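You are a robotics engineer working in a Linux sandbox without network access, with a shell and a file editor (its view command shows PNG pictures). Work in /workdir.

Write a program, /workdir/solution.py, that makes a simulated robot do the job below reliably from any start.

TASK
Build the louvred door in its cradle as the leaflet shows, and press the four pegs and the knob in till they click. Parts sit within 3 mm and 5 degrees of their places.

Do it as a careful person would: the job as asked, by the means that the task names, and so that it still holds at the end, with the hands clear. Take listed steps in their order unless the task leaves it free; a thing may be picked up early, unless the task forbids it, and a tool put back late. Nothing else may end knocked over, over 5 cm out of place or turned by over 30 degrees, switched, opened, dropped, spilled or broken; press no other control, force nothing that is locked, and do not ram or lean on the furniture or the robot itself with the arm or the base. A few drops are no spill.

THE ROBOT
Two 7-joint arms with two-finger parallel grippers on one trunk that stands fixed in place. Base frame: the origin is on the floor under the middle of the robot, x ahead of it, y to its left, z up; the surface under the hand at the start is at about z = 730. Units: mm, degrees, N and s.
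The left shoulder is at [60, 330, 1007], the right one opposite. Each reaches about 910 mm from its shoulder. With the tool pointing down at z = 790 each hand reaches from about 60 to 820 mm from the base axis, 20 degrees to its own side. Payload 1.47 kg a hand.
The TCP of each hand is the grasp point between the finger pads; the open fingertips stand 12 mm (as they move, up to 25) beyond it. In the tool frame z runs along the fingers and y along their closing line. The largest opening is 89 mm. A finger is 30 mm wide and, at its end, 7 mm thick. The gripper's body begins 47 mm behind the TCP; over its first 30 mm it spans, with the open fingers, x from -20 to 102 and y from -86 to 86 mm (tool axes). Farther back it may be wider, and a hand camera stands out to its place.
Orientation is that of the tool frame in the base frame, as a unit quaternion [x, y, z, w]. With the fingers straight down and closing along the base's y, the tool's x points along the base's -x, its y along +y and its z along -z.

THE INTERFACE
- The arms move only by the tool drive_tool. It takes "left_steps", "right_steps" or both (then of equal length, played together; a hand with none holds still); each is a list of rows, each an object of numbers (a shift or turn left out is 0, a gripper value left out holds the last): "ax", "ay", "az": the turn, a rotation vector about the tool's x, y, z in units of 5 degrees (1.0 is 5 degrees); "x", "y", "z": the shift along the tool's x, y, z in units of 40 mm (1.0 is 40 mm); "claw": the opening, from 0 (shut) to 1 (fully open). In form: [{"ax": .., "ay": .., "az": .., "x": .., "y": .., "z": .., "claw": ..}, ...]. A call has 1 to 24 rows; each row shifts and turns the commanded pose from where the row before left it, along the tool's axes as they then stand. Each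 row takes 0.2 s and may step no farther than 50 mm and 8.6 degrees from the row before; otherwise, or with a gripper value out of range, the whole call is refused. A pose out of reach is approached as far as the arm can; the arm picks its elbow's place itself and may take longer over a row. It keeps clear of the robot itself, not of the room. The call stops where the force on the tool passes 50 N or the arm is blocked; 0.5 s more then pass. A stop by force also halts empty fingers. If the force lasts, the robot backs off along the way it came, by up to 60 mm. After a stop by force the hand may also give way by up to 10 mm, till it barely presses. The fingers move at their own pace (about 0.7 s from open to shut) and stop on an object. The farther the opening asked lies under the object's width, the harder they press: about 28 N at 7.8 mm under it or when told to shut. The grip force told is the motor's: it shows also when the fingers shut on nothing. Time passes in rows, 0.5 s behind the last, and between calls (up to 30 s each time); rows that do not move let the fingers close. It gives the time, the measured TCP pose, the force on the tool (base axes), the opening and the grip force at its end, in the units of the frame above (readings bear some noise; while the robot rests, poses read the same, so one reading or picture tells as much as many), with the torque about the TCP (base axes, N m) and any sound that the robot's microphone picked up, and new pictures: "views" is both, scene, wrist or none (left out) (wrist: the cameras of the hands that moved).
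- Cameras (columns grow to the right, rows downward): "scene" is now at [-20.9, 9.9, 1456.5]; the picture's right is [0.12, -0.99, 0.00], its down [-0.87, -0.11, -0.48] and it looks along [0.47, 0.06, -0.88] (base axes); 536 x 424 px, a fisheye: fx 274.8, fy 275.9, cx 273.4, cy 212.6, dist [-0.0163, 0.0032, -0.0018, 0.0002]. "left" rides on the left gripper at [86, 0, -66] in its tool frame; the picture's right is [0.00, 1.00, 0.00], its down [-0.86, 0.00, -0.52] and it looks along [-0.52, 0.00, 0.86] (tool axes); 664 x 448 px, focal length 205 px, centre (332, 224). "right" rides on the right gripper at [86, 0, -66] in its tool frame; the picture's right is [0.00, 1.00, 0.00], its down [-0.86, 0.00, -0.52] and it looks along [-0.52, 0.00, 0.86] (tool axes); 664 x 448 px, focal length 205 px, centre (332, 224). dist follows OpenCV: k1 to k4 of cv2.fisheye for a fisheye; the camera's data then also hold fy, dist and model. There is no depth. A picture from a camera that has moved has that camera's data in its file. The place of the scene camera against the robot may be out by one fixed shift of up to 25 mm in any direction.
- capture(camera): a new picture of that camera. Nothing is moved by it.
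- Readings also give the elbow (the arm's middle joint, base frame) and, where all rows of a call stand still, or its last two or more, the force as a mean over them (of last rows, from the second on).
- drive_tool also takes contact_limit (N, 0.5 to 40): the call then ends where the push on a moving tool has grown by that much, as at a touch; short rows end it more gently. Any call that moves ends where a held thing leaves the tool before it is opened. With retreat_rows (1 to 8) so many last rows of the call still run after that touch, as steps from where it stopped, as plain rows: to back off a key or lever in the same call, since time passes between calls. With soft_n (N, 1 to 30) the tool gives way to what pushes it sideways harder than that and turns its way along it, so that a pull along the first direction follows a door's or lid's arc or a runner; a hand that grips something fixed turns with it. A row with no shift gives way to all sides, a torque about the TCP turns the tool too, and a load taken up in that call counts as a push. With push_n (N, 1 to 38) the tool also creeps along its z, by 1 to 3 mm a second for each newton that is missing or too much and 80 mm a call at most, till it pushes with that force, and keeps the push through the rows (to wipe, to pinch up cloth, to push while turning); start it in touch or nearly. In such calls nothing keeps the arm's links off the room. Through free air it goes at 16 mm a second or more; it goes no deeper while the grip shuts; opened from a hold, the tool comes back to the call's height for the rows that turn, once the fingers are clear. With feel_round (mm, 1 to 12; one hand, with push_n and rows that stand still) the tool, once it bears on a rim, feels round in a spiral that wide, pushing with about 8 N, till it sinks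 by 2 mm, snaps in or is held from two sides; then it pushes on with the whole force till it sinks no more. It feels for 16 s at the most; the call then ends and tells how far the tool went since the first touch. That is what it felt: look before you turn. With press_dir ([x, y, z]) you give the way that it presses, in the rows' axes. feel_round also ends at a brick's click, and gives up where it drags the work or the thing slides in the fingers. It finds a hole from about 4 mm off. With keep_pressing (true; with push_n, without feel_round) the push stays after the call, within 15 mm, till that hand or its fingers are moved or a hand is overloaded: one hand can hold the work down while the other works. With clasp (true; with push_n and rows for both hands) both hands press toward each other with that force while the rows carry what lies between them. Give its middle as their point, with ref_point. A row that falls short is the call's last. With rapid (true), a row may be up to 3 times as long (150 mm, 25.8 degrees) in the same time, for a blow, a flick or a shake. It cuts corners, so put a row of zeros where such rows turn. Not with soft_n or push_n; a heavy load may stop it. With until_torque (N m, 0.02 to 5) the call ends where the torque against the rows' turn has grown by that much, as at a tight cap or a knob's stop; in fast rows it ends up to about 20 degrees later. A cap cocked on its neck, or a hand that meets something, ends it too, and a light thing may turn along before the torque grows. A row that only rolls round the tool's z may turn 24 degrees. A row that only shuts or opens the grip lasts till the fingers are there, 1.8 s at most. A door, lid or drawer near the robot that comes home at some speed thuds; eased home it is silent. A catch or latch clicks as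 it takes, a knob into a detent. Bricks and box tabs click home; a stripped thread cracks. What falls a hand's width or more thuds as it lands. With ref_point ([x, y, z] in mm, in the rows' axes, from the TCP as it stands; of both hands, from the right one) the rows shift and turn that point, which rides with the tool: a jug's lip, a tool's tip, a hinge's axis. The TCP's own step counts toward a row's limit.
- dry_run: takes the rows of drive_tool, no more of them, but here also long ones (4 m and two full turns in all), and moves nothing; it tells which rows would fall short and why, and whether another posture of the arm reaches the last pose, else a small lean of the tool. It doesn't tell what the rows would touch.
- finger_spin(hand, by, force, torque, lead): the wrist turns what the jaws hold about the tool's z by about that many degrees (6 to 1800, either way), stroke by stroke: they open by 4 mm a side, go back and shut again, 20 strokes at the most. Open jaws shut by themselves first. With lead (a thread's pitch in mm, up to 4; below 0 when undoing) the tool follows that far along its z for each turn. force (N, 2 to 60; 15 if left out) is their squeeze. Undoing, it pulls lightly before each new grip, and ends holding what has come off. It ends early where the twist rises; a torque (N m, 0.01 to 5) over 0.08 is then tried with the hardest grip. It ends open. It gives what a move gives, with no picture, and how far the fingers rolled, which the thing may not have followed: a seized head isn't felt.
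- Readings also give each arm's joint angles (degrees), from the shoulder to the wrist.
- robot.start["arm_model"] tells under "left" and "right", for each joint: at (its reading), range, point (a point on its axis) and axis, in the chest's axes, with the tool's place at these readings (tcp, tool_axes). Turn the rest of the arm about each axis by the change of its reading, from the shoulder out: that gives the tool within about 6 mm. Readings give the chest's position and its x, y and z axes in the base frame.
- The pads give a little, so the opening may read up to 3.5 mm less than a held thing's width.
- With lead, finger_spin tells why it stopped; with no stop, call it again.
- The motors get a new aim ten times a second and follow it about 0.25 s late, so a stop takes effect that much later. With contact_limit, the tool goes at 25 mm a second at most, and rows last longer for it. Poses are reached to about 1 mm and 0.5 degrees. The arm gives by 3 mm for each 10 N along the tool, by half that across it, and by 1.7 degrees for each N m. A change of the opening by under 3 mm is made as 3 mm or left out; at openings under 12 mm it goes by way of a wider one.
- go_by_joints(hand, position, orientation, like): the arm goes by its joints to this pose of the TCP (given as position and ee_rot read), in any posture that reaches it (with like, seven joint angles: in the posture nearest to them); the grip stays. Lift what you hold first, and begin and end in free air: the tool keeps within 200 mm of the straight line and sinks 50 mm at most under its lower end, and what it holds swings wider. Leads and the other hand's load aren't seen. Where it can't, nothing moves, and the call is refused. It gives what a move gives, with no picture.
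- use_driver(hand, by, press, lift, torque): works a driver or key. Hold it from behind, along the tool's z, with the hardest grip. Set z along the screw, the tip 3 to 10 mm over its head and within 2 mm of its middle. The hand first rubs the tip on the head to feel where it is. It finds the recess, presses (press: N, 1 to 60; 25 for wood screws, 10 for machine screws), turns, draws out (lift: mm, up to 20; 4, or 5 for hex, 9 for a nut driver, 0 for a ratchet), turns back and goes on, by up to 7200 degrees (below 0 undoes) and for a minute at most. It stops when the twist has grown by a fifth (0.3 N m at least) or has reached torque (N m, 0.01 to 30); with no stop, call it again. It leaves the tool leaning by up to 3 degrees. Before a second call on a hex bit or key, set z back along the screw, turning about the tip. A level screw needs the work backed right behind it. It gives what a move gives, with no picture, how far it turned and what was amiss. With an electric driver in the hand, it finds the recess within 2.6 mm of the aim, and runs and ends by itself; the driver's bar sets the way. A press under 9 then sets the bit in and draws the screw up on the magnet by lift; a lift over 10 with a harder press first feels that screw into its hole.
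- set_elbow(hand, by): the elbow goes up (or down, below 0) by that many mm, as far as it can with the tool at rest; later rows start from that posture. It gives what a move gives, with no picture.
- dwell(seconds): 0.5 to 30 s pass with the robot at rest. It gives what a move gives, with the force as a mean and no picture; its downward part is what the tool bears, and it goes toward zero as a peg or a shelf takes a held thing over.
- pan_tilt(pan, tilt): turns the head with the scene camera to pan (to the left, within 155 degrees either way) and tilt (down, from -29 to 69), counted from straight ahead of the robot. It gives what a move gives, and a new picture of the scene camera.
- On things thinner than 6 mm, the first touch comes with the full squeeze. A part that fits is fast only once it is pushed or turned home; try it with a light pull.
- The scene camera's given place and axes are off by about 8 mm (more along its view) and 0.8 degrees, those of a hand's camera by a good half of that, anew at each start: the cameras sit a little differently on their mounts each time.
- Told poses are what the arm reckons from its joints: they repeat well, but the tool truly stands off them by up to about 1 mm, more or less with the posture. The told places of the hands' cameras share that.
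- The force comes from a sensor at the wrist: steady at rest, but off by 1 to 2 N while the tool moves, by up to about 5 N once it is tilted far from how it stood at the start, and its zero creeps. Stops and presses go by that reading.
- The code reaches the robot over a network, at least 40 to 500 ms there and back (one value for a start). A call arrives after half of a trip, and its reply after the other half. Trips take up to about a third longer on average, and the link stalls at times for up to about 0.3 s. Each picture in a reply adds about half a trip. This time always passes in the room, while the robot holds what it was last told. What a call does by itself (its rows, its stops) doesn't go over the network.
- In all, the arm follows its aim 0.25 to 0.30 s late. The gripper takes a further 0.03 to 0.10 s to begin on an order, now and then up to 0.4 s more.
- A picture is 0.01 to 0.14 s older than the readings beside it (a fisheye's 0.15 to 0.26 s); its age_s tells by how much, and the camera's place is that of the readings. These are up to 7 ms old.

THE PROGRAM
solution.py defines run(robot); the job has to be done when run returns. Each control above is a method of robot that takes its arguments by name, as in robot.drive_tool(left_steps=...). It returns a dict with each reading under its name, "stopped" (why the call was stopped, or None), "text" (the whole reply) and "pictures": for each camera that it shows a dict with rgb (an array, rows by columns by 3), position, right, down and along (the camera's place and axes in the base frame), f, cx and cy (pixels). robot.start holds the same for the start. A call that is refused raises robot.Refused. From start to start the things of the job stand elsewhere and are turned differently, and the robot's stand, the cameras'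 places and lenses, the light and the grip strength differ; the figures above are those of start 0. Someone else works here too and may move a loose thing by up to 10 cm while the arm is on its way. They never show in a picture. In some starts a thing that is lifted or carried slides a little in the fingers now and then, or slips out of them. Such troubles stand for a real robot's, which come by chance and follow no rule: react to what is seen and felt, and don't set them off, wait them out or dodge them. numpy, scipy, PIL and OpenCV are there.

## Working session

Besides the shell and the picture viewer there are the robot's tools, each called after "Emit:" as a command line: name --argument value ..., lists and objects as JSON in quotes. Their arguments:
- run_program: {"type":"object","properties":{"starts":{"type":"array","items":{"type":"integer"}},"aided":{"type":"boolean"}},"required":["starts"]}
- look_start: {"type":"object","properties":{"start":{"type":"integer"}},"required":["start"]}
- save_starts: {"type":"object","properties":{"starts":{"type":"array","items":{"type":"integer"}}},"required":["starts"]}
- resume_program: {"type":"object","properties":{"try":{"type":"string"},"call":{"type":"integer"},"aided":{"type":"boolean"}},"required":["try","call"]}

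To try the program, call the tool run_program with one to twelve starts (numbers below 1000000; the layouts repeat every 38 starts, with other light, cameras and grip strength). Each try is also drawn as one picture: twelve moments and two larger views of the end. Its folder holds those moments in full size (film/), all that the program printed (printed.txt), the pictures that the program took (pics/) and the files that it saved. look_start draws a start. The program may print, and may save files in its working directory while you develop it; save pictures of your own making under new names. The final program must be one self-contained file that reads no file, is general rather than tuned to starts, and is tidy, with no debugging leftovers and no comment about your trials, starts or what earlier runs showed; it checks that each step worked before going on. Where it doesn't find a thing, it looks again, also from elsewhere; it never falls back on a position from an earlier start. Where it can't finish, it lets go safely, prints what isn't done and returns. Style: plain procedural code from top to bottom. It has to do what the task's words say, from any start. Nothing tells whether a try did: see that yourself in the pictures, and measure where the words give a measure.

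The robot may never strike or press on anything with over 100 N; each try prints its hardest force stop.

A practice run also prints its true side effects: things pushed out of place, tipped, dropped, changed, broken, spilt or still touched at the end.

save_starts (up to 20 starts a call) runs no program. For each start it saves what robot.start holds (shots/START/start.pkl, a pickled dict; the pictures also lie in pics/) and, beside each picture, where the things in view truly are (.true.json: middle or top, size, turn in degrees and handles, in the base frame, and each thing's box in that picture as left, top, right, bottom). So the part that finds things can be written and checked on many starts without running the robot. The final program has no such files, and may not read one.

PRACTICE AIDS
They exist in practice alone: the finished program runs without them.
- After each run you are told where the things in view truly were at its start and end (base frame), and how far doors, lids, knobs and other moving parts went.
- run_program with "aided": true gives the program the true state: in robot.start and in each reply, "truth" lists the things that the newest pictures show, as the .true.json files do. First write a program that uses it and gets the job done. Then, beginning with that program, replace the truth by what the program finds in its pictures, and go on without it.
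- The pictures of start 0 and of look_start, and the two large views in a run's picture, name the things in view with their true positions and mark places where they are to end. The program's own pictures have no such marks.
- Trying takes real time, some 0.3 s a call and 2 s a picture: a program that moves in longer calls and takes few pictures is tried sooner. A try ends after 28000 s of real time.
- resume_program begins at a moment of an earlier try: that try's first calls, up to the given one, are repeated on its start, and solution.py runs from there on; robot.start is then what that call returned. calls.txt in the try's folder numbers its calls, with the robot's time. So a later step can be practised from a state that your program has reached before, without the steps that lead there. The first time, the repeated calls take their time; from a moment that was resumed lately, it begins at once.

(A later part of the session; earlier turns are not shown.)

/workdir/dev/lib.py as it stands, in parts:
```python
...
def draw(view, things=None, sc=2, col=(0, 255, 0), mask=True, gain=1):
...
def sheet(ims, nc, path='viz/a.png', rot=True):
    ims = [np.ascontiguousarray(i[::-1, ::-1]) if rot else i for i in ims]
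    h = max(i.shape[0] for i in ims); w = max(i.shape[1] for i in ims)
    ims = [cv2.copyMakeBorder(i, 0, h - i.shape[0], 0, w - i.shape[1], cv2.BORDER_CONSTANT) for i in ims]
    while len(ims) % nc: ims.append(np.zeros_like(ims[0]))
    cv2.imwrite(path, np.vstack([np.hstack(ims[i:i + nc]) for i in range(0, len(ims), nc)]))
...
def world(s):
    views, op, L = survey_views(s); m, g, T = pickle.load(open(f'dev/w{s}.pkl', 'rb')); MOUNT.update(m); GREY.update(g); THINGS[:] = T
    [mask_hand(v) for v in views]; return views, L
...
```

```bash
cd /workdir; cat src/30_vision.py src/40_find.py
```

```text
# ---------------------------------------------------------------- pictures and edge fitting

CAMERA = frame(np.array([Y, turn(-121.07 * Y) @ Z, turn(-31.07 * Y) @ Z]).T, (86.5, 0, -66))


def make_view(hand, picture, readings):
    axes = Rotation.from_matrix(np.array([picture['right'], picture['down'], picture['along']]).T).as_matrix()
    rgb = picture['rgb']
    view = dict(hand=hand, tool=frame(axes @ CAMERA[:3, :3].T, readings[hand + '_position']), rgb=rgb,
                image=cv2.GaussianBlur(rgb.astype(np.float32), (0, 0), 0.6), f=picture['f'],
                centre=np.array([picture['cx'], picture['cy']]) - 0.5, width=readings[hand + '_grip_width'])
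    mask_hand(view)
    return view


def mask_hand(view):
    """Marks the pixels that are free of the hand itself and of the picture's border."""
    rows, columns = view['rgb'].shape[:2]
    grid = np.stack(np.meshgrid(np.arange(0.5, columns, 2), np.arange(0.5, rows, 2)), -1)
    mount = MOUNT[view['hand']]
    far = mount[:3, 3] + 400 * rays(view, grid.reshape(-1, 2)) @ view['tool'][:3, :3]
    frames, half = solids(np.eye(4), gripper_boxes(view['width'])[:-3])
    covered = blocked(mount[:3, 3], far, frames, half + 1.2).reshape(grid.shape[:2])
    view['free'] = np.zeros((rows, columns), bool)
    view['free'][4:-4, 4:-4] = ~covered.repeat(2, 0).repeat(2, 1)[4:rows - 4, 4:columns - 4]


def camera(view):
    return view['tool'] @ MOUNT[view['hand']]


def rays(view, pixels):
    flat = (pixels - view['centre']) / view['f']
    return unit(np.concatenate([flat, np.ones_like(flat[..., :1])], -1)) @ camera(view)[:3, :3].T


def project(view, points):
    C = camera(view)
    local = (points - C[:3, 3]) @ C[:3, :3]
    return local[..., :2] / np.maximum(local[..., 2:], 1e-3) * view['f'] + view['centre']


def pixel_index(view, pixels):
    rows, columns = view['free'].shape
    return (np.clip(pixels[..., 1] + 0.5, 0, rows - 1).astype(int),
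            np.clip(pixels[..., 0] + 0.5, 0, columns - 1).astype(int))


def blocked(eye, points, frames, half):
    """Whether one of the boxes lies between the eye and each point."""
    out = np.zeros(len(points), bool)
    sight = points - eye
    length = norm(sight)
    for T, size in zip(frames, half):
        middle = T[:3, 3] - eye
        near = np.flatnonzero((middle @ middle - (sight @ middle / length) ** 2 < size @ size) & ~out)
        origin, way = -middle @ T[:3, :3], sight[near] @ T[:3, :3] + 1e-9
        first, second = (-size - origin) / way, (size - origin) / way
        enter, leave = np.minimum(first, second).max(1), np.maximum(first, second).min(1)
        out[near] = (enter < leave) & (enter < 1) & (leave > 0)
    return out


def facing(model, eye, chosen=slice(None)):
    """Which edge samples of a shape show from an eye that is given in the shape's own frame."""
    toward = unit(eye[..., None, :] - model['points'][chosen])
    one, other = (np.sum(toward * model['faces'][chosen, k], -1) for k in (0, 1))
    return np.where(model['smooth'][chosen], one * other < 0, np.maximum(one, other) > 0.1)


def visible(view, things):
    """For each thing, the edge samples that this view can show."""
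    eye = camera(view)[:3, 3]
    chosen, points = [], []
    for thing in things:
        model = SHAPES[thing['kind']]
        world = apply(thing['pose'], model['points'])
        shown = facing(model, apply(inverse(thing['pose']), eye[None])[0])
        shown &= thing['view'] is view if 'view' in thing else view['free'][pixel_index(view, project(view, world))]
        chosen.append(np.flatnonzero(shown))
        points.append(world[shown])
    present = {id(t): t for t in [*THINGS, *things] if t.get('view', view) is view}
    frames, half = solids_of(present.values(), 'cores')
    hidden = np.split(blocked(eye, np.concatenate(points), frames, half - 0.6), np.cumsum([len(c) for c in chosen]))
    return [c[~h] for c, h in zip(chosen, hidden)]


def match_edges(view, thing, chosen, reach):
    """Looks across each sample for the picture's edge: points, normals, offsets (px) and weights."""
    model = SHAPES[thing['kind']]
    points = apply(thing['pose'], model['points'][chosen])
    pixels = project(view, points)
    along = unit(project(view, points + 0.1 * model['tangent'][chosen] @ thing['pose'][:3, :3].T) - pixels)
    across = along[:, ::-1] * (-1, 1)
    steps = np.arange(-reach - 1, reach + 1.01, 0.5)
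    lines = []
    for side in (-1, 0, 1):
        at = (pixels[:, None] + steps[:, None] * across[:, None] + side * along[:, None]).astype(np.float32)
        lines.append(cv2.remap(view['image'], at[..., 0], at[..., 1], cv2.INTER_CUBIC, borderMode=cv2.BORDER_REPLICATE))
    profile = sum(lines) / 3
    slope, askew = norm(profile[:, 2:] - profile[:, :-2]), norm(lines[2] - lines[0])[:, 2:-2] / 2
    middle = slope[:, 1:-1]
    peak = (middle >= slope[:, 2:]) & (middle > slope[:, :-2]) & (askew < 0.6 * middle)
    merit = peak * np.sqrt(middle) * np.exp(-(steps[2:-2] / reach) ** 2)
    row, best = np.arange(len(points)), merit.argmax(1) + 1
    before, top, after = slope[row, best - 1], slope[row, best], slope[row, best + 1]
    offset = steps[best + 1] + 0.25 * np.clip((before - after) / np.minimum(before - 2 * top + after, -1e-6), -1, 1)
    contrast = top / (25 + profile[row, best + 1].mean(1))
    return points, across, offset, np.clip((contrast - 0.025) / 0.075, 0, 1) * (merit.max(1) > 0)


def freedom(things, shifts, turns, pivot=None):
    """Lets things move as one in a fit, by about so many mm and degrees along and about the pivot's axes."""
    pivot = shift(things[0]['pose'][:3, 3]) if pivot is None else pivot
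    return things, pivot, np.r_[np.ones(3) * shifts, np.ones(3) * turns]


def fit(views, freedoms, reaches=(4, 3, 2, 1.5), calibrate=False):
    """Moves things, and with calibrate the cameras too, till their edges lie on those in the pictures."""
    things = list({id(t): t for group, _, _ in freedoms for t in group}.values())
    spread = [s for _, _, s in freedoms]
    if calibrate:
        spread += [np.repeat((4, 0.4), 3)] * 2 + [np.repeat((0.3, 0.05), 3)] * len(views)
    spread = np.concatenate(spread)
    total = np.zeros(len(spread))
    for stage, reach in enumerate(reaches):
        if stage % 2 == 0:
            seen = [visible(view, things) for view in views]
        blocks = []
        for v, view in enumerate(views):
            C = camera(view)
            for thing, chosen in zip(things, seen[v]):
                if len(chosen) < 3:
                    continue
                points, across, offset, weight = match_edges(view, thing, chosen, reach)
                local = (points - C[:3, 3]) @ C[:3, :3]
                pull = np.c_[across, -np.sum(across * local[:, :2], 1) / local[:, 2]] * view['f'] / local[:, 2:]
                pull = pull @ C[:3, :3].T
                movers = [(k, pivot, 1) for k, (group, pivot, _) in enumerate(freedoms) if any(t is thing for t in group)]
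                if calibrate:
                    movers.append((len(freedoms) + HANDS.index(view['hand']), C, -1))
                if calibrate and 'view' not in thing:
                    movers.append((len(freedoms) + 2 + v, C, -1))
                jacobian = np.hstack([sign * np.c_[pull @ P[:3, :3], np.radians(np.cross(points - P[:3, 3], pull)) @ P[:3, :3]]
                                      for _, P, sign in movers])
                columns = np.concatenate([6 * k + np.arange(6) for k, _, _ in movers])
                blocks.append((columns, jacobian, offset, weight))
        step = np.zeros(len(spread))
        for scale in (0.6, 0.3, 0.2, 0.2):
            normal, right = np.diag(spread ** -2.0), -total / spread ** 2
            for columns, jacobian, offset, weight in blocks:
                robust = weight / (1 + ((offset - jacobian @ step[columns]) / (scale * reach)) ** 2)
                normal[np.ix_(columns, columns)] += jacobian.T @ (robust[:, None] * jacobian)
                right[columns] += jacobian.T @ (robust * offset)
            step = np.linalg.solve(normal, right)
        total += step
        moves = [twist(six) for six in step.reshape(-1, 6)]
        for (group, pivot, _), move in zip(freedoms, moves):
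            for thing in group:
                thing['pose'] = pivot @ move @ inverse(pivot) @ thing['pose']
        if calibrate:
            for hand, move in zip(HANDS, moves[len(freedoms):]):
                MOUNT[hand] = MOUNT[hand] @ move
            for view, move in zip(views, moves[len(freedoms) + 2:]):
                before, view['tool'] = view['tool'], camera(view) @ move @ inverse(MOUNT[view['hand']])
                for finger in [t for t in things if t.get('view') is view]:
                    finger['pose'] = view['tool'] @ inverse(before) @ finger['pose']


def support(views, thing):
    """The share of a thing's edges in view that the pictures bear out, and the number of samples in view."""
    hits = count = 0
    for view in views:
        chosen = visible(view, [thing])[0]
        if len(chosen):
            _, _, offset, weight = match_edges(view, thing, chosen, 1.5)
            hits += np.sum(np.sqrt(weight) * np.exp(-(offset / 0.9) ** 4))
            count += len(chosen)
    return hits / (count + 5), count


# ---------------------------------------------------------------- finding things

def edge_map(view):
    """For eight directions, how well each pixel would do for an edge that runs that way."""
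    if 'edges' not in view:
        dx, dy = (cv2.Sobel(view['image'], -1, *order) / 8 for order in ((1, 0), (0, 1)))
        doubled = np.sum((dx + 1j * dy) ** 2, axis=2)
        slope = np.sqrt(doubled) / (25 + view['image'].mean(2))
        edges = cv2.Canny((1e4 * slope.real).astype(np.int16), (1e4 * slope.imag).astype(np.int16), 350, 600, L2gradient=True)
        layers = []
        for k in range(8):
            wanted = (edges > 0) & (np.cos(np.angle(doubled) - np.pi * (k / 4 + 1)) > 0.77)
            near = np.exp(-(cv2.distanceTransform((~wanted).astype(np.uint8), cv2.DIST_L2, 3) / 2) ** 2)
            layers.append(near - 0.7 * cv2.blur(near, (21, 21)) - 0.1)
        view['edges'] = np.array(layers, np.float16)
    return view['edges']


def evidence(view, points, tangents, masked=True):
    pixels = project(view, points)
    way = project(view, points + tangents) - pixels
    layer = np.round(np.arctan2(way[..., 1], way[..., 0]) * 8 / np.pi).astype(int) % 8
    at = pixel_index(view, pixels)
    return edge_map(view)[(layer, *at)].astype(float) * (view['unexplained'][at] if masked else 1)


def pose_scores(views, kind, poses, count, masked=True):
    """How well about count edge samples of a shape at each of these poses agree with the pictures."""
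    model = SHAPES[kind]
    chosen = slice(0, None, max(1, len(model['points']) // count) | 1)
    points, tangents = apply(poses, model['points'][chosen]), model['tangent'][chosen] @ poses[:, :3, :3].transpose(0, 2, 1)
    total, back = np.zeros(len(poses)), inverse(poses)
    for view in views:
        shown = facing(model, apply(back, camera(view)[None, :3, 3])[:, 0], chosen)
        total += np.bincount(np.nonzero(shown)[0], evidence(view, points[shown], tangents[shown], masked), len(poses))
    return total / points.shape[1]


def fingers_in(view):
    pad = shift((0, view['width'] / 2, fingertip(view['width'])))
    return [dict(kind='finger', view=view, pose=view['tool'] @ spin(side * Z) @ pad) for side in (0, 180)]


def calibrate_on_fingers(views):
    """Finds how each hand camera sits on its mount from where it sees that hand's fingers."""
    for hand, (reach, step) in itertools.product(HANDS, ((12, 1.5), (1.5, 0.5))):
        offsets = shift(list(itertools.product(np.arange(-reach, reach + 0.1, step), repeat=3)))
        scores = sum(pose_scores([v], 'finger', v['tool'] @ inverse(offsets) @ inverse(v['tool']) @ finger['pose'], 40, False)
                     for v in views if v['hand'] == hand for finger in fingers_in(v))
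        MOUNT[hand] = offsets[scores.argmax()] @ MOUNT[hand]
    fit(views, [freedom(sum(map(fingers_in, views), []), 1e-3, 1e-3)], (2, 1.5), calibrate=True)
    for view in views:
        mask_hand(view)


def mask_known(view):
    """Marks the pixels that lie on no edge of a known thing."""
    known = np.zeros(view['free'].shape, np.uint8)
    for thing, chosen in zip(THINGS, visible(view, THINGS) if THINGS else []):
        model = SHAPES[thing['kind']]
        points = model['points'][chosen] + np.array([-1, 0, 1])[:, None, None] * model['tangent'][chosen]
        known[pixel_index(view, project(view, apply(thing['pose'], points)))] = 1
    view['unexplained'] = view['free'] & (cv2.dilate(known, np.ones((3, 3))) == 0)


def flat_lines(view, shortest):
    """The straight edges of a picture that no known thing accounts for."""
    if 'lines' not in view:
        found = cv2.createLineSegmentDetector(scale=1.0).detect(view['image'][..., 0].astype(np.uint8))[0]
        view['lines'] = np.zeros((0, 2, 2)) if found is None else found.reshape(-1, 2, 2).astype(float)
    lines = view['lines'][norm(view['lines'][:, 1] - view['lines'][:, 0]) > shortest]
    return lines[view['unexplained'][pixel_index(view, along_lines(lines, 8))].mean(1) > 0.45]


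def along_lines(lines, count):
    return lines[:, :1] + ((np.arange(count) + 0.5) / count)[:, None] * (lines[:, 1:] - lines[:, :1])


def space_lines(views, shortest):
    """Straight edges in space from pairs of pictures, best first, and their scores in all the pictures."""
    flat = [flat_lines(view, shortest) for view in views]
    sights = [rays(view, lines) for view, lines in zip(views, flat)]
    planes = [unit(np.cross(s[:, 0], s[:, 1])) for s in sights]
    eyes = [camera(view)[:3, 3] for view in views]
    found, sources = [np.zeros((0, 2, 3))], [np.zeros((0, 2), int)]
    for i, j in itertools.combinations(range(len(views)), 2):
        depth = (planes[j] @ (eyes[j] - eyes[i])) / (sights[i] @ planes[j].T + 1e-9)
        height = eyes[i][2] + depth * sights[i][..., 2:]
        likely = np.all((depth > 40) & (height > BENCH[0, 2]) & (height < BENCH[1, 2]), axis=1)
        a, b = np.nonzero(likely & (abs(planes[i] @ planes[j].T) < 0.98))
        lines = eyes[i] + depth[a, :, b][..., None] * sights[i][a]
        start, way = flat[j][b, :1], flat[j][b, 1:] - flat[j][b, :1]
        span = np.sort(np.sum((project(views[j], lines) - start) * way, -1) / np.sum(way * way, -1), axis=1)
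        shared = np.minimum(span[:, 1], 1) - np.maximum(span[:, 0], 0)
        good = (shared > 0.5 * np.maximum(span[:, 1] - span[:, 0], 1)) & np.all((lines > BENCH[0]) & (lines < BENCH[1]), axis=(1, 2))
        found.append(lines[good])
        sources.append(np.c_[a[good] + 10000 * i, b[good] + 10000 * j])
    lines, sources = np.concatenate(found), np.concatenate(sources)
    points, tangents = along_lines(lines, 6), unit(lines[:, 1:] - lines[:, :1])
    scores = sum(np.maximum(evidence(view, points, tangents).mean(1), -0.1) for view in views)
    used, kept = set(), []
    for k in np.argsort(-scores)[:np.sum(scores > 1.2)]:
        if not used.issuperset(sources[k]):
            kept.append(k)
        used.update(sources[k])
    return lines[kept], scores[kept]


def line_frames(starts, ends, hints):
    way = unit(ends - starts)
    side = unit(np.cross(hints, way) + 1e-6 * np.cross(Y, way))
    return frame(np.stack([side, np.cross(way, side), way], -1), starts)


def poses_on_lines(kind, lines):
    """Poses that lay one of a shape's long edges on one of the lines."""
    model = SHAPES[kind]
    length = norm(model['edges'][:, 1] - model['edges'][:, 0])
    edges, anchors = model['edges'][length > 0.6 * length.max()][::16 if model['round'] else 1], []
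    for anchor in np.concatenate([line_frames(edges[:, k], edges[:, 1 - k], edges[:, 2]) for k in (0, 1)]):
        if not any(abs(model['flips'] @ anchor - other)[:, :3, 2:].max(axis=(1, 2)).min() < 0.01 for other in anchors):
            anchors.append(anchor)
    share = norm(lines[:, 1] - lines[:, 0]) / length.max()
    lines = lines[(share > 0.25) & (share < (2.2 if model['round'] else 1.15))][:300]
    ends = np.concatenate([line_frames(lines[:, k], lines[:, 1 - k], Z) for k in (0, 1)])
    rolls = spin(np.arange(0, 360, 30 if model['round'] else 15)[:, None] * Z)
    return ((ends[:, None] @ rolls)[:, :, None] @ inverse(np.array(anchors))).reshape(-1, 4, 4)


def upright(poses, height=None):
    places = poses[..., :3, 3] if height is None else poses[..., :3, 3] * (1, 1, 0) + height * Z
    return frame(turn(heading(poses)[..., None] * Z), places)


def lowest(kind, poses):
    frames, half = solids(poses, SHAPES[kind]['boxes'])
    return (frames[..., 2, 3] - np.sum(abs(frames[..., 2, :3]) * half, -1)).min(-1)


def apart(kind, poses, other):
    """How far the ends of a shape at these poses lie from where they are at the other pose, mm."""
    model = SHAPES[kind]
    ends = np.array([model['boxes'][:, 0].min(0), model['boxes'][:, 1].max(0)]) * ((0, 0, 1) if model['round'] else 1)
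    ends = np.concatenate([ends, ends * (-1, 1, 1)])
    return norm(apply(poses, ends)[..., None, :, :] - apply(other @ model['flips'], ends)).max(-1).min(-1)


def overlap(kind, poses):
    """How deep a shape at these poses runs into known things. Parts may stand in the blocks."""
    others = [t for t in THINGS if 'block' not in kind + t['kind'] or {kind, t['kind']} <= set(FIXTURES)]
    return -clearance(solids(poses, SHAPES[kind]['cores']), solids_of(others, 'cores'), 0).min(-1)


def tints(pixels):
    return np.log(pixels + 4) @ np.array([[1, -2, 1], [1, 0, -1], [1 / 3, 1 / 3, 1 / 3]]).T


def measure_grey(views):
    bench = np.array(list(itertools.product(range(300, 650, 10), range(-400, 400, 10), [TABLE + 1])))
    frames, half = solids_of(THINGS)
    for hand in HANDS:
        samples = []
        for view in [v for v in views if v['hand'] == hand]:
            at = pixel_index(view, project(view, bench))
            samples.append(view['image'][at][view['free'][at] & ~blocked(camera(view)[:3, 3], bench, frames, half)])
        GREY[hand] = np.median(tints(np.concatenate(samples)), axis=0)


def colour_map(view, kind):
    """How much each pixel has a part's colour, from 0 to 1."""
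    if kind not in view:
        colour, spread = COLOURS[kind]
        view[kind] = np.exp(-0.5 * norm((tints(view['image']) - GREY[view['hand']] - colour) / spread) ** 2).astype(np.float32)
    return view[kind] * view['free']


def colour_sum(views, kind, points):
    return sum(colour_map(view, kind)[pixel_index(view, project(view, points))] for view in views)


def spine(kind, count=9):
    """Points along a shape's long axis."""
    boxes = SHAPES[kind]['boxes']
    low, high = boxes[:, 0].min(0), boxes[:, 1].max(0)
    return along_lines(np.array([[low, high]]) * (high - low == max(high - low)), count)[0]


def colour_share(views, thing):
    """The share of a part's unhidden length that has the right colour."""
    points, (frames, half) = apply(thing['pose'], spine(thing['kind'], 15)), solids_of(without(thing), 'cores')
    values = [[0]]
    for view in views:
        at = pixel_index(view, project(view, points))
        shown = view['free'][at] & ~blocked(camera(view)[:3, 3], points, frames, half)
        values.append(np.minimum(1, 2.5 * colour_map(view, thing['kind'])[at][shown]))
    return np.concatenate(values).mean()


def poses_on_colour(views, kind):
    """Poses of a small round part around the points that have its colour in several pictures."""
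    heights, spots = np.arange(TABLE + 4, BENCH[1, 2], 2), [np.zeros((0, 3))]
    for view in views:
        blurred = cv2.GaussianBlur(colour_map(view, kind), (0, 0), 2)
        sight = rays(view, np.argwhere((blurred == cv2.dilate(blurred, np.ones((7, 7)))) & (blurred > 0.25))[:, ::-1])
        eye = camera(view)[:3, 3]
        sight = sight[sight[:, 2] < -0.2]
        points = eye + ((heights - eye[2]) / sight[:, 2:])[..., None] * sight[:, None]
        scores = colour_sum(views, kind, points) * np.all((points > BENCH[0]) & (points < BENCH[1]), -1)
        spots.append(points[np.arange(len(points)), (scores - heights / 200).argmax(1)][scores.max(1) > 0.8])
    spots = np.concatenate(spots)
    near = clearance(solids(shift(spots), np.zeros((1, 2, 3))), solids_of(THINGS), 40)[:, 0]
    spots = spots[np.minimum(near, spots[:, 2] - TABLE) < 32]
    spots, seeds = spots[np.argsort(-colour_sum(views, kind, spots))], []
    while len(spots) and len(seeds) < 60:
        seeds.append(spots[0])
        spots = spots[norm(spots - spots[0]) > 6]
    leans = [turn(yaw * Z) @ turn(tilt * X) for tilt, step in ((0, 360), (25, 45), (50, 30), (72, 20), (90, 10), (108, 20), (180, 360))
             for yaw in range(0, 360, step)]
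    return (shift(np.reshape(seeds, (-1, 1, 1, 3))) @ frame(leans)[:, None] @ shift(np.arange(-15, 16, 5)[:, None] * Z)).reshape(-1, 4, 4)


def distinct(kind, poses, count):
    out = []
    while len(poses) and len(out) < count:
        out.append(poses[0])
        poses = poses[apart(kind, poses, poses[0]) > 8]
    return np.reshape(out, (-1, 4, 4))


def best_poses(views, kind, poses, keep):
    """The few distinct poses that, after some nudging, agree best with the pictures."""
    def colour(some):
        return colour_sum(views, kind, apply(some, spine(kind, 5))).mean(1) if kind in COLOURS else np.zeros(len(some))

    def score(some, count):
        return pose_scores(views, kind, some, count) + 0.15 * colour(some) - 2 * (some[:, 2, 2] < 0.9) * ('stile' in kind)

    if kind in COLOURS:
        poses = poses[np.argsort(-colour(poses))[:15000]]
    poses = poses[np.argsort(-score(poses, 30))[:3000]]
    poses = distinct(kind, poses[overlap(kind, poses) < 6], 80)
    extent = abs(SHAPES[kind]['boxes']).max(axis=(0, 1))
    free = np.r_[1, 1, 1, 57 / np.hypot(np.roll(extent, 1), np.roll(extent, 2))] * ((1, 1, 0, 0, 0, 1) if kind in FIXTURES else 1)
    nudges = np.concatenate([np.zeros((1, 6)), np.diag(free), -np.diag(free)])
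    for step in (4, 3, 2, 2, 1):
        scores = score((poses[:, None] @ twist(step * nudges)).reshape(-1, 4, 4), 60).reshape(len(poses), len(nudges))
        gain = np.maximum(scores - scores[:, :1], 0)
        poses = poses @ twist(step * gain @ nudges / (gain.max(1, keepdims=True) + 1e-9))
    return distinct(kind, poses[np.argsort(-score(poses, 120))], keep)


def merit(views, thing):
    """From 0 to 1, how well the pictures bear out a thing's edges and colour."""
    edges = support(views, thing)[0]
    return edges * colour_share(views, thing) ** 0.5 if thing['kind'] in COLOURS else edges


def rests(thing):
    """Whether a part lies on the bench or touches a known thing."""
    gap = clearance(solids_of([thing]), solids_of(without(thing))).min()
    return min(gap, lowest(thing['kind'], thing['pose']) - TABLE) < (20 if 'stile' in thing['kind'] else 3)


def search(views, kind, count, least=0.5):
    """Adds up to count things of this kind, as far as the pictures show them."""
    model, tried = SHAPES[kind], []
    for view in views:
        mask_known(view)
    poses = poses_on_colour(views, kind) if model['round'] else poses_on_lines(kind, space_lines(views, 12)[0])
    if kind in FIXTURES:
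        poses = upright(poses[(poses[:, 2, 2] > 0.985) & (abs(poses[:, 2, 3] - TABLE) < 12)], TABLE)
    else:
        poses = poses[poses[:, 0, 3] < max(t['pose'][0, 3] for t in THINGS if t['kind'] in FIXTURES) + 125]
    poses = poses[lowest(kind, poses) > TABLE - 10]
    for pose in best_poses(views, kind, poses, 20 if model['round'] else 3 + 3 * count):
        thing = dict(kind=kind, pose=pose)
        loose = freedom([thing], (5, 5, 0.1), (0.02, 0.02, 3)) if kind in FIXTURES else freedom([thing], 4, 8)
        fit(views, [loose], (2, 2, 1.5) if model['round'] else (4, 3, 2, 1.5))
        toppled = 'stile' in kind and thing['pose'][2, 2] < 0.9
        tried.append((merit(views, thing) * (1 if rests(thing) and not toppled else 0.85), thing))
    for value, thing in sorted(tried, key=lambda pair: -pair[0]):
        if count and value > least and overlap(kind, thing['pose']) < 2:
            thing['merit'] = value
            THINGS.append(thing)
            count -= 1


def take_stock(views, kinds):
    """Adds the parts of these kinds that stand in their places in the blocks."""
    guesses = [dict(kind=kind, pose=the(STORES[kind][0])['pose'] @ pose) for kind in kinds for pose in STORES[kind][1]]
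    guesses = [t for t in guesses if all(apart(t['kind'], t['pose'], o['pose']) > 15 for o in all_of(t['kind']))]
    THINGS.extend(guesses)
    fit(views, [freedom([t], (2, 2, 0.5), 2) for t in guesses])
    for t in guesses: t['merit'] = merit(views, t)
    THINGS[:] = without(*[t for t in guesses if merit(views, t) < 0.55])
    return guesses


def map_clutter(views):
    """Notes as columns what stands on the bench and is no part of the job."""
    for view in views:
        mask_known(view)
    lines, scores = space_lines(views, 6)
    points = along_lines(lines[scores > 1.5], 12).reshape(-1, 3)
    points = points[clearance(solids(shift(points), np.zeros((1, 2, 3))), solids_of(THINGS))[:, 0] > 9]
    tops = {}
    for cell, height in zip(map(tuple, np.round(points[:, :2] / 12) * 12), points[:, 2]):
        tops[cell] = max(tops.get(cell, 0), height)
    CLUTTER[:] = [((x - 6, y - 6, TABLE), (x + 6, y + 6, z)) for (x, y), z in tops.items() if z > TABLE + 14]
```

```bash
cd /workdir; cat dev/lib.py dev/kin0.py dev/t8.py dev/t9.py
```

```text
# loads the source parts into this namespace, for offline work
import glob, pickle, time, sys, os
for _f in sorted(glob.glob('/workdir/src/*.py')): exec(compile(open(_f).read(), _f, 'exec'))
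np.set_printoptions(precision=2, suppress=True, linewidth=200)
def six(T): return np.r_[T[:3, 3], Rotation.from_matrix(T[:3, :3]).as_rotvec(degrees=True)]
def old_views(path):
    for h in HANDS: MOUNT[h] = CAMERA.copy()
    L = pickle.load(open(path, 'rb'))
    return [make_view(h, p, r) for h, r, p in L], L
def draw(view, things=None, sc=2, col=(0, 255, 0), mask=True, gain=1):
    things = THINGS if things is None else things
    rgb = (255 * (view['rgb'] / 255) ** (1 / gain)).astype(np.uint8)
    im = cv2.resize(rgb[..., ::-1], None, fx=sc, fy=sc, interpolation=cv2.INTER_CUBIC)
    if mask:
        m = cv2.resize(view['free'].astype(np.uint8), None, fx=sc, fy=sc, interpolation=cv2.INTER_NEAREST)
        im[cv2.morphologyEx(m, cv2.MORPH_GRADIENT, np.ones((2, 2), np.uint8)) > 0] = (255, 0, 255)
    if things:
        for t, c in zip(things, visible(view, things)):
            for q in project(view, apply(t['pose'], SHAPES[t['kind']]['points'][c])):
                x, y = np.round((q + 0.5) * sc - 0.5).astype(int); im[y:y + 1 + (sc > 2), x:x + 1 + (sc > 2)] = col
    return im
def sheet(ims, nc, path='viz/a.png', rot=True):
    ims = [np.ascontiguousarray(i[::-1, ::-1]) if rot else i for i in ims]
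    h = max(i.shape[0] for i in ims); w = max(i.shape[1] for i in ims)
    ims = [cv2.copyMakeBorder(i, 0, h - i.shape[0], 0, w - i.shape[1], cv2.BORDER_CONSTANT) for i in ims]
    while len(ims) % nc: ims.append(np.zeros_like(ims[0]))
    cv2.imwrite(path, np.vstack([np.hstack(ims[i:i + nc]) for i in range(0, len(ims), nc)]))
STARTS = (0, 1, 6, 7, 15, 17, 18, 19, 23, 30, 33, 35)
def survey_views(s):
    views, L = old_views(f'runs/009_start{s}/log.pkl'); st = pickle.load(open(f'shots/{s}/start.pkl', 'rb'))
    return views, [make_view(h, st['pictures'][h], st) for h in HANDS], L
def mounts(): return [np.r_[MOUNT[h][:3,3]-CAMERA[:3,3],six(inverse(CAMERA)@MOUNT[h])[3:]] for h in HANDS]
def edge_index(model):
    e = model['edges']; out = []; P = model['points']
    step = 1.5 if (model['round'] or model is SHAPES['finger']) else None
    for st in (3.0, 2.5, 1.5, 2.0):
        c = np.maximum(1, norm(e[:, 1] - e[:, 0]) // st).astype(int)
        if c.sum() == len(P): return np.repeat(np.arange(len(e)), c)
def edge_obs(views, thing, acc, key=None, reach=2.5):
    model = SHAPES[thing['kind']]; idx = edge_index(model)
    for v in views:
        c = visible(v, [thing])[0]
        if len(c) < 3: continue
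        points, across, offset, weight = match_edges(v, thing, c, reach); C = camera(v)
        local = (points - C[:3, 3]) @ C[:3, :3]
        pull = np.c_[across, -np.sum(across * local[:, :2], 1) / local[:, 2]] * v['f'] / local[:, 2:] @ C[:3, :3].T @ thing['pose'][:3, :3]
        acc.setdefault(key or thing['kind'], []).append(np.c_[idx[c], pull, offset, weight])
def edge_report(acc, key, kind=None, minlen=5, minn=30):
    A = np.concatenate(acc[key]); model = SHAPES[kind or key]
    for k, e in enumerate(model['edges']):
        a = A[A[:, 0] == k]
        if len(a) < minn or norm(e[1] - e[0]) < minlen: continue
        x = np.zeros(3)
        for sc in (2, 1, .5, .4, .4):
            w = a[:, 5] / (1 + ((a[:, 4] - a[:, 1:4] @ x) / sc) ** 2)
            H = a[:, 1:4].T @ (w[:, None] * a[:, 1:4]); x = np.linalg.solve(H + 0.004 * np.trace(H) * np.eye(3) + 1e-9 * np.eye(3), a[:, 1:4].T @ (w * a[:, 4]))
        r = a[:, 4] - a[:, 1:4] @ x; ev = np.linalg.eigvalsh(H)
        print(key, ' '.join(f'{a_:g}' if abs(a_ - b_) < .01 else f'{a_:.0f}..{b_:.0f}' for a_, b_ in zip(e[0].round(1), e[1].round(1))), 'off', x.round(1), f'n={len(a)} sup={np.mean(np.sqrt(a[:,5])*(abs(r)<.8)):.2f} c={ev[1]/max(ev[2],1e-9):.2f}')
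def truth_things(T):
    out = {}
    for i, t in enumerate(T):
        k = {'louvre slat': 'slat', 'tenoned rail': 'rail', 'walnut peg': 'peg'}.get(t['name'], t['name'])
        if 'stile' in k: out[k] = dict(kind=k, pose=frame(turn(((t['yaw'] + 180) % 180 - 90) * Z), t['centre']))
        elif t['tilt'] == 0: out[f'{k} {i}'] = dict(kind=k, pose=frame(turn((t['yaw'] + 90) * Z), t['centre']))
    return out

def compare(T):
    out = []; used = set()
    for t in T:
        k = {'louvre slat': 'slat', 'tenoned rail': 'rail', 'walnut peg': 'peg'}.get(t['name'], t['name'])
        c = [(norm(x['pose'][:3, 3] - t['centre']), i) for i, x in enumerate(THINGS) if x['kind'] == k]
        d, i = min(c) if c else (999, -1)
        if d < 8: used.add(i)
        if d > 2.2: out.append(f"{k}{t['centre']}t{t['tilt']} d={d:.1f}")
    return out, [(x['kind'], x['pose'][:3, 3].round().tolist(), round(float(x['pose'][2, 2]), 1), round(float(x.get('merit', 0)), 2)) for i, x in enumerate(THINGS) if i not in used and x['kind'] in COLOURS and x['kind'] != 'knob']
def world(s):
    views, op, L = survey_views(s); m, g, T = pickle.load(open(f'dev/w{s}.pkl', 'rb')); MOUNT.update(m); GREY.update(g); THINGS[:] = T
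    [mask_hand(v) for v in views]; return views, L
def crop(view, thing, half=70, sc=2, **kw):
    im = draw(view, [thing], sc=sc, **kw); c = (project(view, thing['pose'][:3, 3]) * sc).astype(int); h = half * sc
    im = cv2.copyMakeBorder(im, h, h, h, h, cv2.BORDER_CONSTANT); c = np.clip(c, 0, np.array(im.shape[1::-1]) - 2 * h)
    return im[c[1]:c[1] + 2 * h, c[0]:c[0] + 2 * h]
def topmap(sc=0.6, view=None):
    im = np.zeros((int(780 * sc), int(1340 * sc), 3), np.uint8)
    px = lambda p: np.stack([(710 - p[..., 1]) * sc, (920 - p[..., 0]) * sc], -1).astype(np.int32)
    for lo, hi in sorted(CLUTTER, key=lambda b: b[1][2]):
        c = cv2.applyColorMap(np.uint8([[np.clip((hi[2] - 730) / 250 * 255, 0, 255)]]), cv2.COLORMAP_JET)[0, 0].tolist()
        cv2.rectangle(im, px(np.array(lo)).tolist(), px(np.array(hi)).tolist(), c, -1)
    for F, h in zip(*solids_of(THINGS)):
        cv2.polylines(im, [cv2.convexHull(px(apply(F, np.array(list(itertools.product((-1, 1), repeat=3))) * h)))], True, (255, 255, 255), 1)
    return im
def turn(v):
    return Rot.from_rotvec(v, degrees=True).as_matrix()
def frame(R=np.eye(3), p=(0, 0, 0)):
    R, p = np.asarray(R, float), np.asarray(p, float)
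    T = np.zeros(np.broadcast_shapes(R.shape[:-2], p.shape[:-1]) + (4, 4))
    T[..., :3, :3], T[..., :3, 3], T[..., 3, 3] = R, p, 1
    return T
ARM = {}
def load_arms(start):
    for hand, m in start['arm_model'].items():
        if hand not in ('left', 'right'): continue
        chest = frame(np.array(start['chest axes']).T, start['chest position'])
        axis = np.array(m['axis']) @ chest[:3, :3].T
        ARM[hand] = dict(at=np.array(m['at']), axis=axis / np.linalg.norm(axis, axis=1)[:, None], point=np.array(m['point']) @ chest[:3, :3].T + chest[:3, 3],
            tool=chest @ frame(Rot.from_matrix(np.array(m['tool_axes']).T).as_matrix(), m['tcp']), low=np.array(m['range'])[:, 0], high=np.array(m['range'])[:, 1])
def fk(hand, q):
    a = ARM[hand]; T = frame(p=np.zeros((len(q), 3))); axes, points = [], []
    for j in range(7):
        axes.append(T[:, :3, :3] @ a['axis'][j]); points.append(T[:, :3, :3] @ a['point'][j] + T[:, :3, 3])
        R = turn((q[:, j] - a['at'][j])[:, None] * a['axis'][j])
        T = T @ frame(R, a['point'][j] - R @ a['point'][j])
    return T @ a['tool'], np.stack(axes, 1), np.stack(points, 1)
def ik(hand, goal, q, n=40):
    a = ARM[hand]; q = q.copy()
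    for i in range(n):
        T, ax, pt = fk(hand, q)
        e = np.c_[(goal[:, :3, 3] - T[:, :3, 3]) / 300, Rot.from_matrix(goal[:, :3, :3] @ T[:, :3, :3].transpose(0, 2, 1)).as_rotvec()]
        J = np.concatenate([np.cross(ax, T[:, None, :3, 3] - pt) / 300, ax], 2)
        d = (J @ np.linalg.solve(J.transpose(0, 2, 1) @ J + 1e-3 * np.eye(6), e[..., None]))[..., 0]
        d = np.degrees(d); d *= np.minimum(1, 25 / np.abs(d).max(1).clip(1e-9))[:, None]
        q = np.clip(q + d, a['low'] + 5, a['high'] - 5)
    return q, np.linalg.norm(e, axis=1)
exec(open('dev/lib.py').read())
for s in (map(int,sys.argv[1:]) if sys.argv[1:] else STARTS):
    THINGS.clear(); views,op,L=survey_views(s); t0=time.time(); T=[]
    calibrate_on_fingers(op+[views[0],views[4],views[6],views[9]]); [mask_hand(v) for v in views]
    for k in FIXTURES: search(views,k,1,0.4)
    measure_grey(views)
    g=take_stock(views,STORES)
    fit(views+op,[freedom([t],(5,5,0.7),(0.05,0.05,2) if t['kind'] in FIXTURES else 2) for t in THINGS]+[freedom(sum(map(fingers_in,views+op),[]),1e-3,1e-3)],calibrate=True)
    T.append(time.time()-t0)
    for k,n in COUNTS.items():
        if len(all_of(k))<n and k in STORES: take_stock(views,[k])
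        if len(all_of(k))<n: search(views,k,n-len(all_of(k)),0.3); T.append(time.time()-t0)
    print(s,np.round(T),'rest',[(x['kind'][:4],int(100*x['merit'])) for x in THINGS if not any(x is y for y in g)]); print('   ',*compare(L[0][1]['truth']))
    pickle.dump((dict(MOUNT),dict(GREY),THINGS),open(f'dev/w{s}.pkl','wb'))
exec(open('dev/lib.py').read())
ims=[]
for s in (0,6,19,30,33,17):
    views,L=world(s); THINGS[:]=[t for t in THINGS if t['merit']>0.45 or t['kind'] in FIXTURES]
    THINGS.append(dict(kind='rack',pose=upright((the('hinge stile')['pose']+the('knob stile')['pose'])/2,TABLE)))
    t=time.time(); map_clutter(views); print(len(CLUTTER),time.time()-t); ims.append(topmap())
sheet(ims,2,rot=False)
```

```bash
cd /workdir; cat dev/base1.py dev/e9lib.py; cat dev/e16.py; ls runs | tail -30
```

```text
import numpy as np, cv2, pickle, time
from scipy.spatial.transform import Rotation as Rot
np.set_printoptions(precision=2, suppress=True, linewidth=200)
OUT = open('out.txt', 'w')
_print = print
def print(*a):
    _print(*a, file=OUT, flush=True)
S = {}; CMD = {}; LOG = []
def pose(hand):
    r = S['r']
    return np.array(r[hand + '_position'], float), Rot.from_quat(r[hand + '_ee_rot']).as_matrix()
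def begin(robot):
    S['r'] = robot.start; S['robot'] = robot
    for h in ('left', 'right'): CMD[h] = pose(h)
def extra(r):
    return [l.replace('the force on the tool changed by as much as was asked; the commanded pose now lies on the row\'s line, as far along as the tool got','TOUCH') for l in r['text'].split('\n') if not l.startswith(('left_', 'right_', 'chest', 'head', 'clock', 'left joints', 'right joints', 'stops so'))]
def show(tag, hand):
    r = S['r']; q, Q = pose(hand); p, R = CMD[hand]
    print(f"{tag} t={r['clock']} {q} F={r[hand+'_force']} M={r[hand+'_moment']} w={r[hand+'_grip_width']}/{r[hand+'_finger_force']} dp={q-p} dr={np.degrees(Rot.from_matrix(Q@R.T).as_rotvec())}", *extra(r))
def rows_to(p0, R0, p1, R1, step=40., turn=8., claw=None):
    rv = Rot.from_matrix(R0.T @ R1).as_rotvec()
    n = int(max(1, np.ceil(np.linalg.norm(p1 - p0) / step), np.ceil(np.degrees(np.linalg.norm(rv)) / turn)))
    rows = []
    for i in range(n):
        R = R0 @ Rot.from_rotvec(rv * i / n).as_matrix()
        d = R.T @ (p1 - p0) / n / 40
        a = np.degrees(rv) / n / 5
        row = dict(x=d[0], y=d[1], z=d[2], ax=a[0], ay=a[1], az=a[2])
        if claw is not None: row['claw'] = claw
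        rows.append({k: float(v) for k, v in row.items()})
    return rows
def move(hand, p, R=None, tag=None, rest=0, **kw):
    p0, R0 = CMD[hand]; p = np.array(p, float)
    if R is None: R = R0
    rk = {k: kw.pop(k) for k in ('step', 'turn', 'claw') if k in kw}
    rows = rows_to(p0, R0, p, R, **rk) + [{}] * rest
    CMD[hand] = p, R
    for i in range(0, len(rows), 24):
        r = S['r'] = S['robot'].drive_tool(**{hand + '_steps': rows[i:i + 24]}, **kw)
        if r['stopped']: break
    if tag or r['stopped'] or extra(r): show(tag, hand)
    if r['stopped'] or 'measured one' in r['text'] or np.linalg.norm(pose(hand)[0] - p) > 5: CMD[hand] = pose(hand)
    return r
def rel(hand, d, **kw): return move(hand, CMD[hand][0] + d, **kw)
def claw(hand, w, tag=None):
    r = S['r'] = S['robot'].drive_tool(**{hand + '_steps': [dict(claw=w / 89)]})
    if tag: show(tag, hand)
def ori(yaw=0, pitch=0, roll=0):
    return Rot.from_euler('z', yaw, degrees=True).as_matrix() @ Rot.from_euler('y', -pitch, degrees=True).as_matrix() @ Rot.from_euler('x', roll, degrees=True).as_matrix() @ np.diag([-1., 1, -1])
CAM = np.array([86., 0, -66])
def snap(hand):
    c = S['robot'].capture(camera=hand)
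    r = {k: v for k, v in S['r'].items() if k != 'pictures'}; r['truth'] = c.get('truth')
    LOG.append((hand, r, c['pictures'][hand])); print('pic', len(LOG) - 1, hand)
    pickle.dump(LOG, open('log.pkl', 'wb'))
def look(hand, c, R, **kw):
    move(hand, np.array(c, float) - R @ CAM, R, rest=2, **kw); snap(hand)
def vec(a): return np.array([np.cos(np.radians(a)), np.sin(np.radians(a)), 0])
Z = np.array([0, 0, 1.])
def insert(h, tip, R, L, depth, n, u, lim=6, pat=((0,0),(1,0),(-1,0),(0,1.3),(0,-1.3),(1,1.3),(-1,-1.3),(1,-1.3),(-1,1.3))):
    t = R.T @ (-L * Z)
    for dn, du in pat:
        goal = tip + dn * n + du * u
        p = goal + L * Z
        for k in range(3):
            move(h, p + 10 * Z, R); move(h, p + 4 * Z, step=4, rest=1)
            q, Q = pose(h); e = goal - (q + Q @ t); e[2] = 0
            if np.linalg.norm(e) < 0.5: break
            p = p + e * 0.8
        r = S['r'] = S['robot'].drive_tool(**{h + '_steps': rows_to(p + 4 * Z, R, p - depth * Z, R, step=3)}, contact_limit=lim)
        q, Q = pose(h); d = q + Q @ t - tip
        print(f"   try {dn},{du} -> n={d@n:.1f} u={d@u:.1f} z={d[2]:.1f} t={r['clock']}")
        CMD[h] = (np.r_[p[:2], q[2]], R)
        if d[2] < -7: return d
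    raise SystemExit
def park(h): 
    s = 1 if h == 'left' else -1
    p = CMD[h][0].copy(); p[2] = max(p[2], 1030); move(h, p)
    move(h, [330, 430 * s, 1100], ori(60 * s))
def carry(h, src, yaw0, top, L, tip, yaw1, depth, w, n, u, app, g=13):
    tcpz = top + 25 - g; L = L + 25 - g
    move(h, [src[0], src[1], 1010], ori(yaw0), claw=(w + 18) / 89)
    move(h, [src[0], src[1], tcpz + 30]); move(h, [src[0], src[1], tcpz], rest=2); claw(h, 0)
    move(h, [src[0], src[1], tcpz + 40], step=15); move(h, [src[0] - 15, src[1], 888 + L])
    move(h, [400, src[1], 888 + L]); move(h, [400, tip[1] + app[1], 888 + L], ori(yaw1))
    move(h, tip + app + (L + 12) * Z)
    d = insert(h, tip, CMD[h][1], L, depth, n, u)
    claw(h, max(12.2, w + 4)); rel(h, 35 * Z, step=10); move(h, [400, tip[1], 1020])
    return d
MR = Rot.from_matrix(np.array([[0, 1, 0], [-0.8565, 0, -0.5161], [-0.5161, 0, 0.8565]]).T).as_matrix()
def aim(c, target, up=(0, 0, 1)):
    a = np.array(target, float) - c; a /= np.linalg.norm(a); r = -np.cross(a, up); r /= np.linalg.norm(r); d = np.cross(a, r)
    return np.array([r, d, a]).T @ MR.T
def truth(*keys): print([(t['name'][:10], t['centre'], t['yaw'], t['tilt']) for t in LOG[-1][1]['truth'] if any(k in t['name'] for k in keys)])
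def gj(h, q, tag=''):
    q = np.array(q, float); T = fk(h, q[None])[0][0]; t0 = S['r']['clock']; w0 = time.time(); q0 = np.array(S['r'][h + '_joint angles'])
    try:
        r = S['r'] = S['robot'].go_by_joints(hand=h, position=T[:3, 3].tolist(), orientation=Rot.from_matrix(T[:3, :3]).as_quat().tolist(), like=q.tolist())
    except S['robot'].Refused as e:
        print(tag, 'REFUSED', e); return
    CMD[h] = (T[:3, 3], T[:3, :3]); p, R = pose(h); qq = np.array(r[h + '_joint angles'])
    print(tag, f"dt={r['clock']-t0:.1f} real={time.time()-w0:.1f} maxdq={abs(q-q0).max():.0f} dq={qq-q} dp={p-T[:3,3]} fkerr={fk(h,qq[None])[0][0,:3,3]-p}", *extra(r))
def run(robot):
    begin(robot); load_arms(robot.start)
    def sol(h, p, R, seed=None):
        q, e = ik(h, frame(R, p)[None], np.array(S['r'][h + '_joint angles'] if seed is None else seed, float)[None]); print('ik', q[0], e); return q[0]
    gj('right', sol('right', [330, -430, 1100], ori(-60)), 'park')
    gj('left', sol('left', [400, 200, 1100], ori(0)), 'a')
    gj('left', sol('left', [410, 200, 1100], ori(0)), 'small')
    gj('left', sol('left', [410, 200, 1100], ori(0), [60, -10, -45, 110, -10, 80, -150]), 'swivel')
    print('cart'); move('left', [440, 200, 1100], tag='x'); print(S['r']['left_joint angles'])
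    move('left', [440, 300, 1100], tag='y'); print(S['r']['left_joint angles'])
    gj('left', sol('left', [450, 400, 1100], ori(0, 45), [0, 0, 0, 100, 0, 50, 160]), 'wrap')
    gj('left', sol('left', [420, 100, 1100], ori(180, -45), [30, 0, 0, 100, 0, 50, 0]), 'b')
    gj('left', sol('left', [350, 250, 820], ori(90), [10, 0, 0, 60, 0, 60, -90]), 'low')
    gj('left', sol('left', [680, 100, 1020], ori(90), [20, 40, 0, 140, 0, 90, -60]), 'far')
    q = sol('left', [400, 330, 1020], ori(170), [0, 0, 0, 100, 0, 90, 0])
    q0 = np.array(S['r']['left_joint angles']); Ts = fk('left', q0 + np.linspace(0, 1, 13)[1:, None] * (q - q0))[0]
    rows = []; p0, R0 = CMD['left']
    for T in Ts: rows += rows_to(p0, R0, T[:3, 3], T[:3, :3], step=1e3, turn=1e3); p0, R0 = T[:3, 3], T[:3, :3]
    w0 = time.time(); d = robot.dry_run(left_steps=rows); print({k: v for k, v in d.items() if k != 'pictures'}, time.time() - w0)
    d = robot.dry_run(left_steps=[dict(x=0, y=8), dict(y=8)]); print({k: v for k, v in d.items() if k != 'pictures'})
    for T in Ts[[3, 7, 11]]: move('left', T[:3, 3], T[:3, :3])
    print(np.array(S['r']['left_joint angles']) - q)
    gj('left', sol('left', [330, 430, 1100], ori(60)), 'park')
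    gj('right', [19.8, 15, -6.1, 124.8, 97.7, 73, -151.7], 'side')
    move('right', CMD['right'][0] + [0, 30, 0], tag='c'); print(S['r']['right_joint angles'])
    gj('right', sol('right', [330, -430, 1100], ori(-60), [0, 0, 0, 100, 0, 90, -90]), 'park')
002_start1
004_start0
005_start0
006_start0
007_start0
008_start0
009_start0
009_start1
009_start15
009_start17
009_start18
009_start19
009_start23
009_start30
009_start33
009_start35
009_start6
009_start7
010_start0
011_start0
012_start0
013_start0
014_start0
015_start0
016_start0
017_start0
018_start0
019_start0
020_start0
```

View /workdir/start0/pics/000_scene.png

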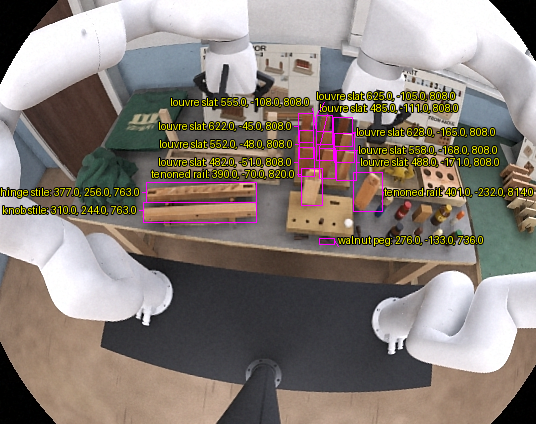

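```bash
cd /workdir; cat > dev/t10.py <<'E'
exec(open('dev/lib.py').read())
ims=[]
for s in (17,19):
    views,L=world(s)
    for k in (2,6,9): ims.append(draw(views[k],[],sc=1,mask=False))
sheet(ims,3)
E
python dev/t10.py
```

```text
(no output)
```

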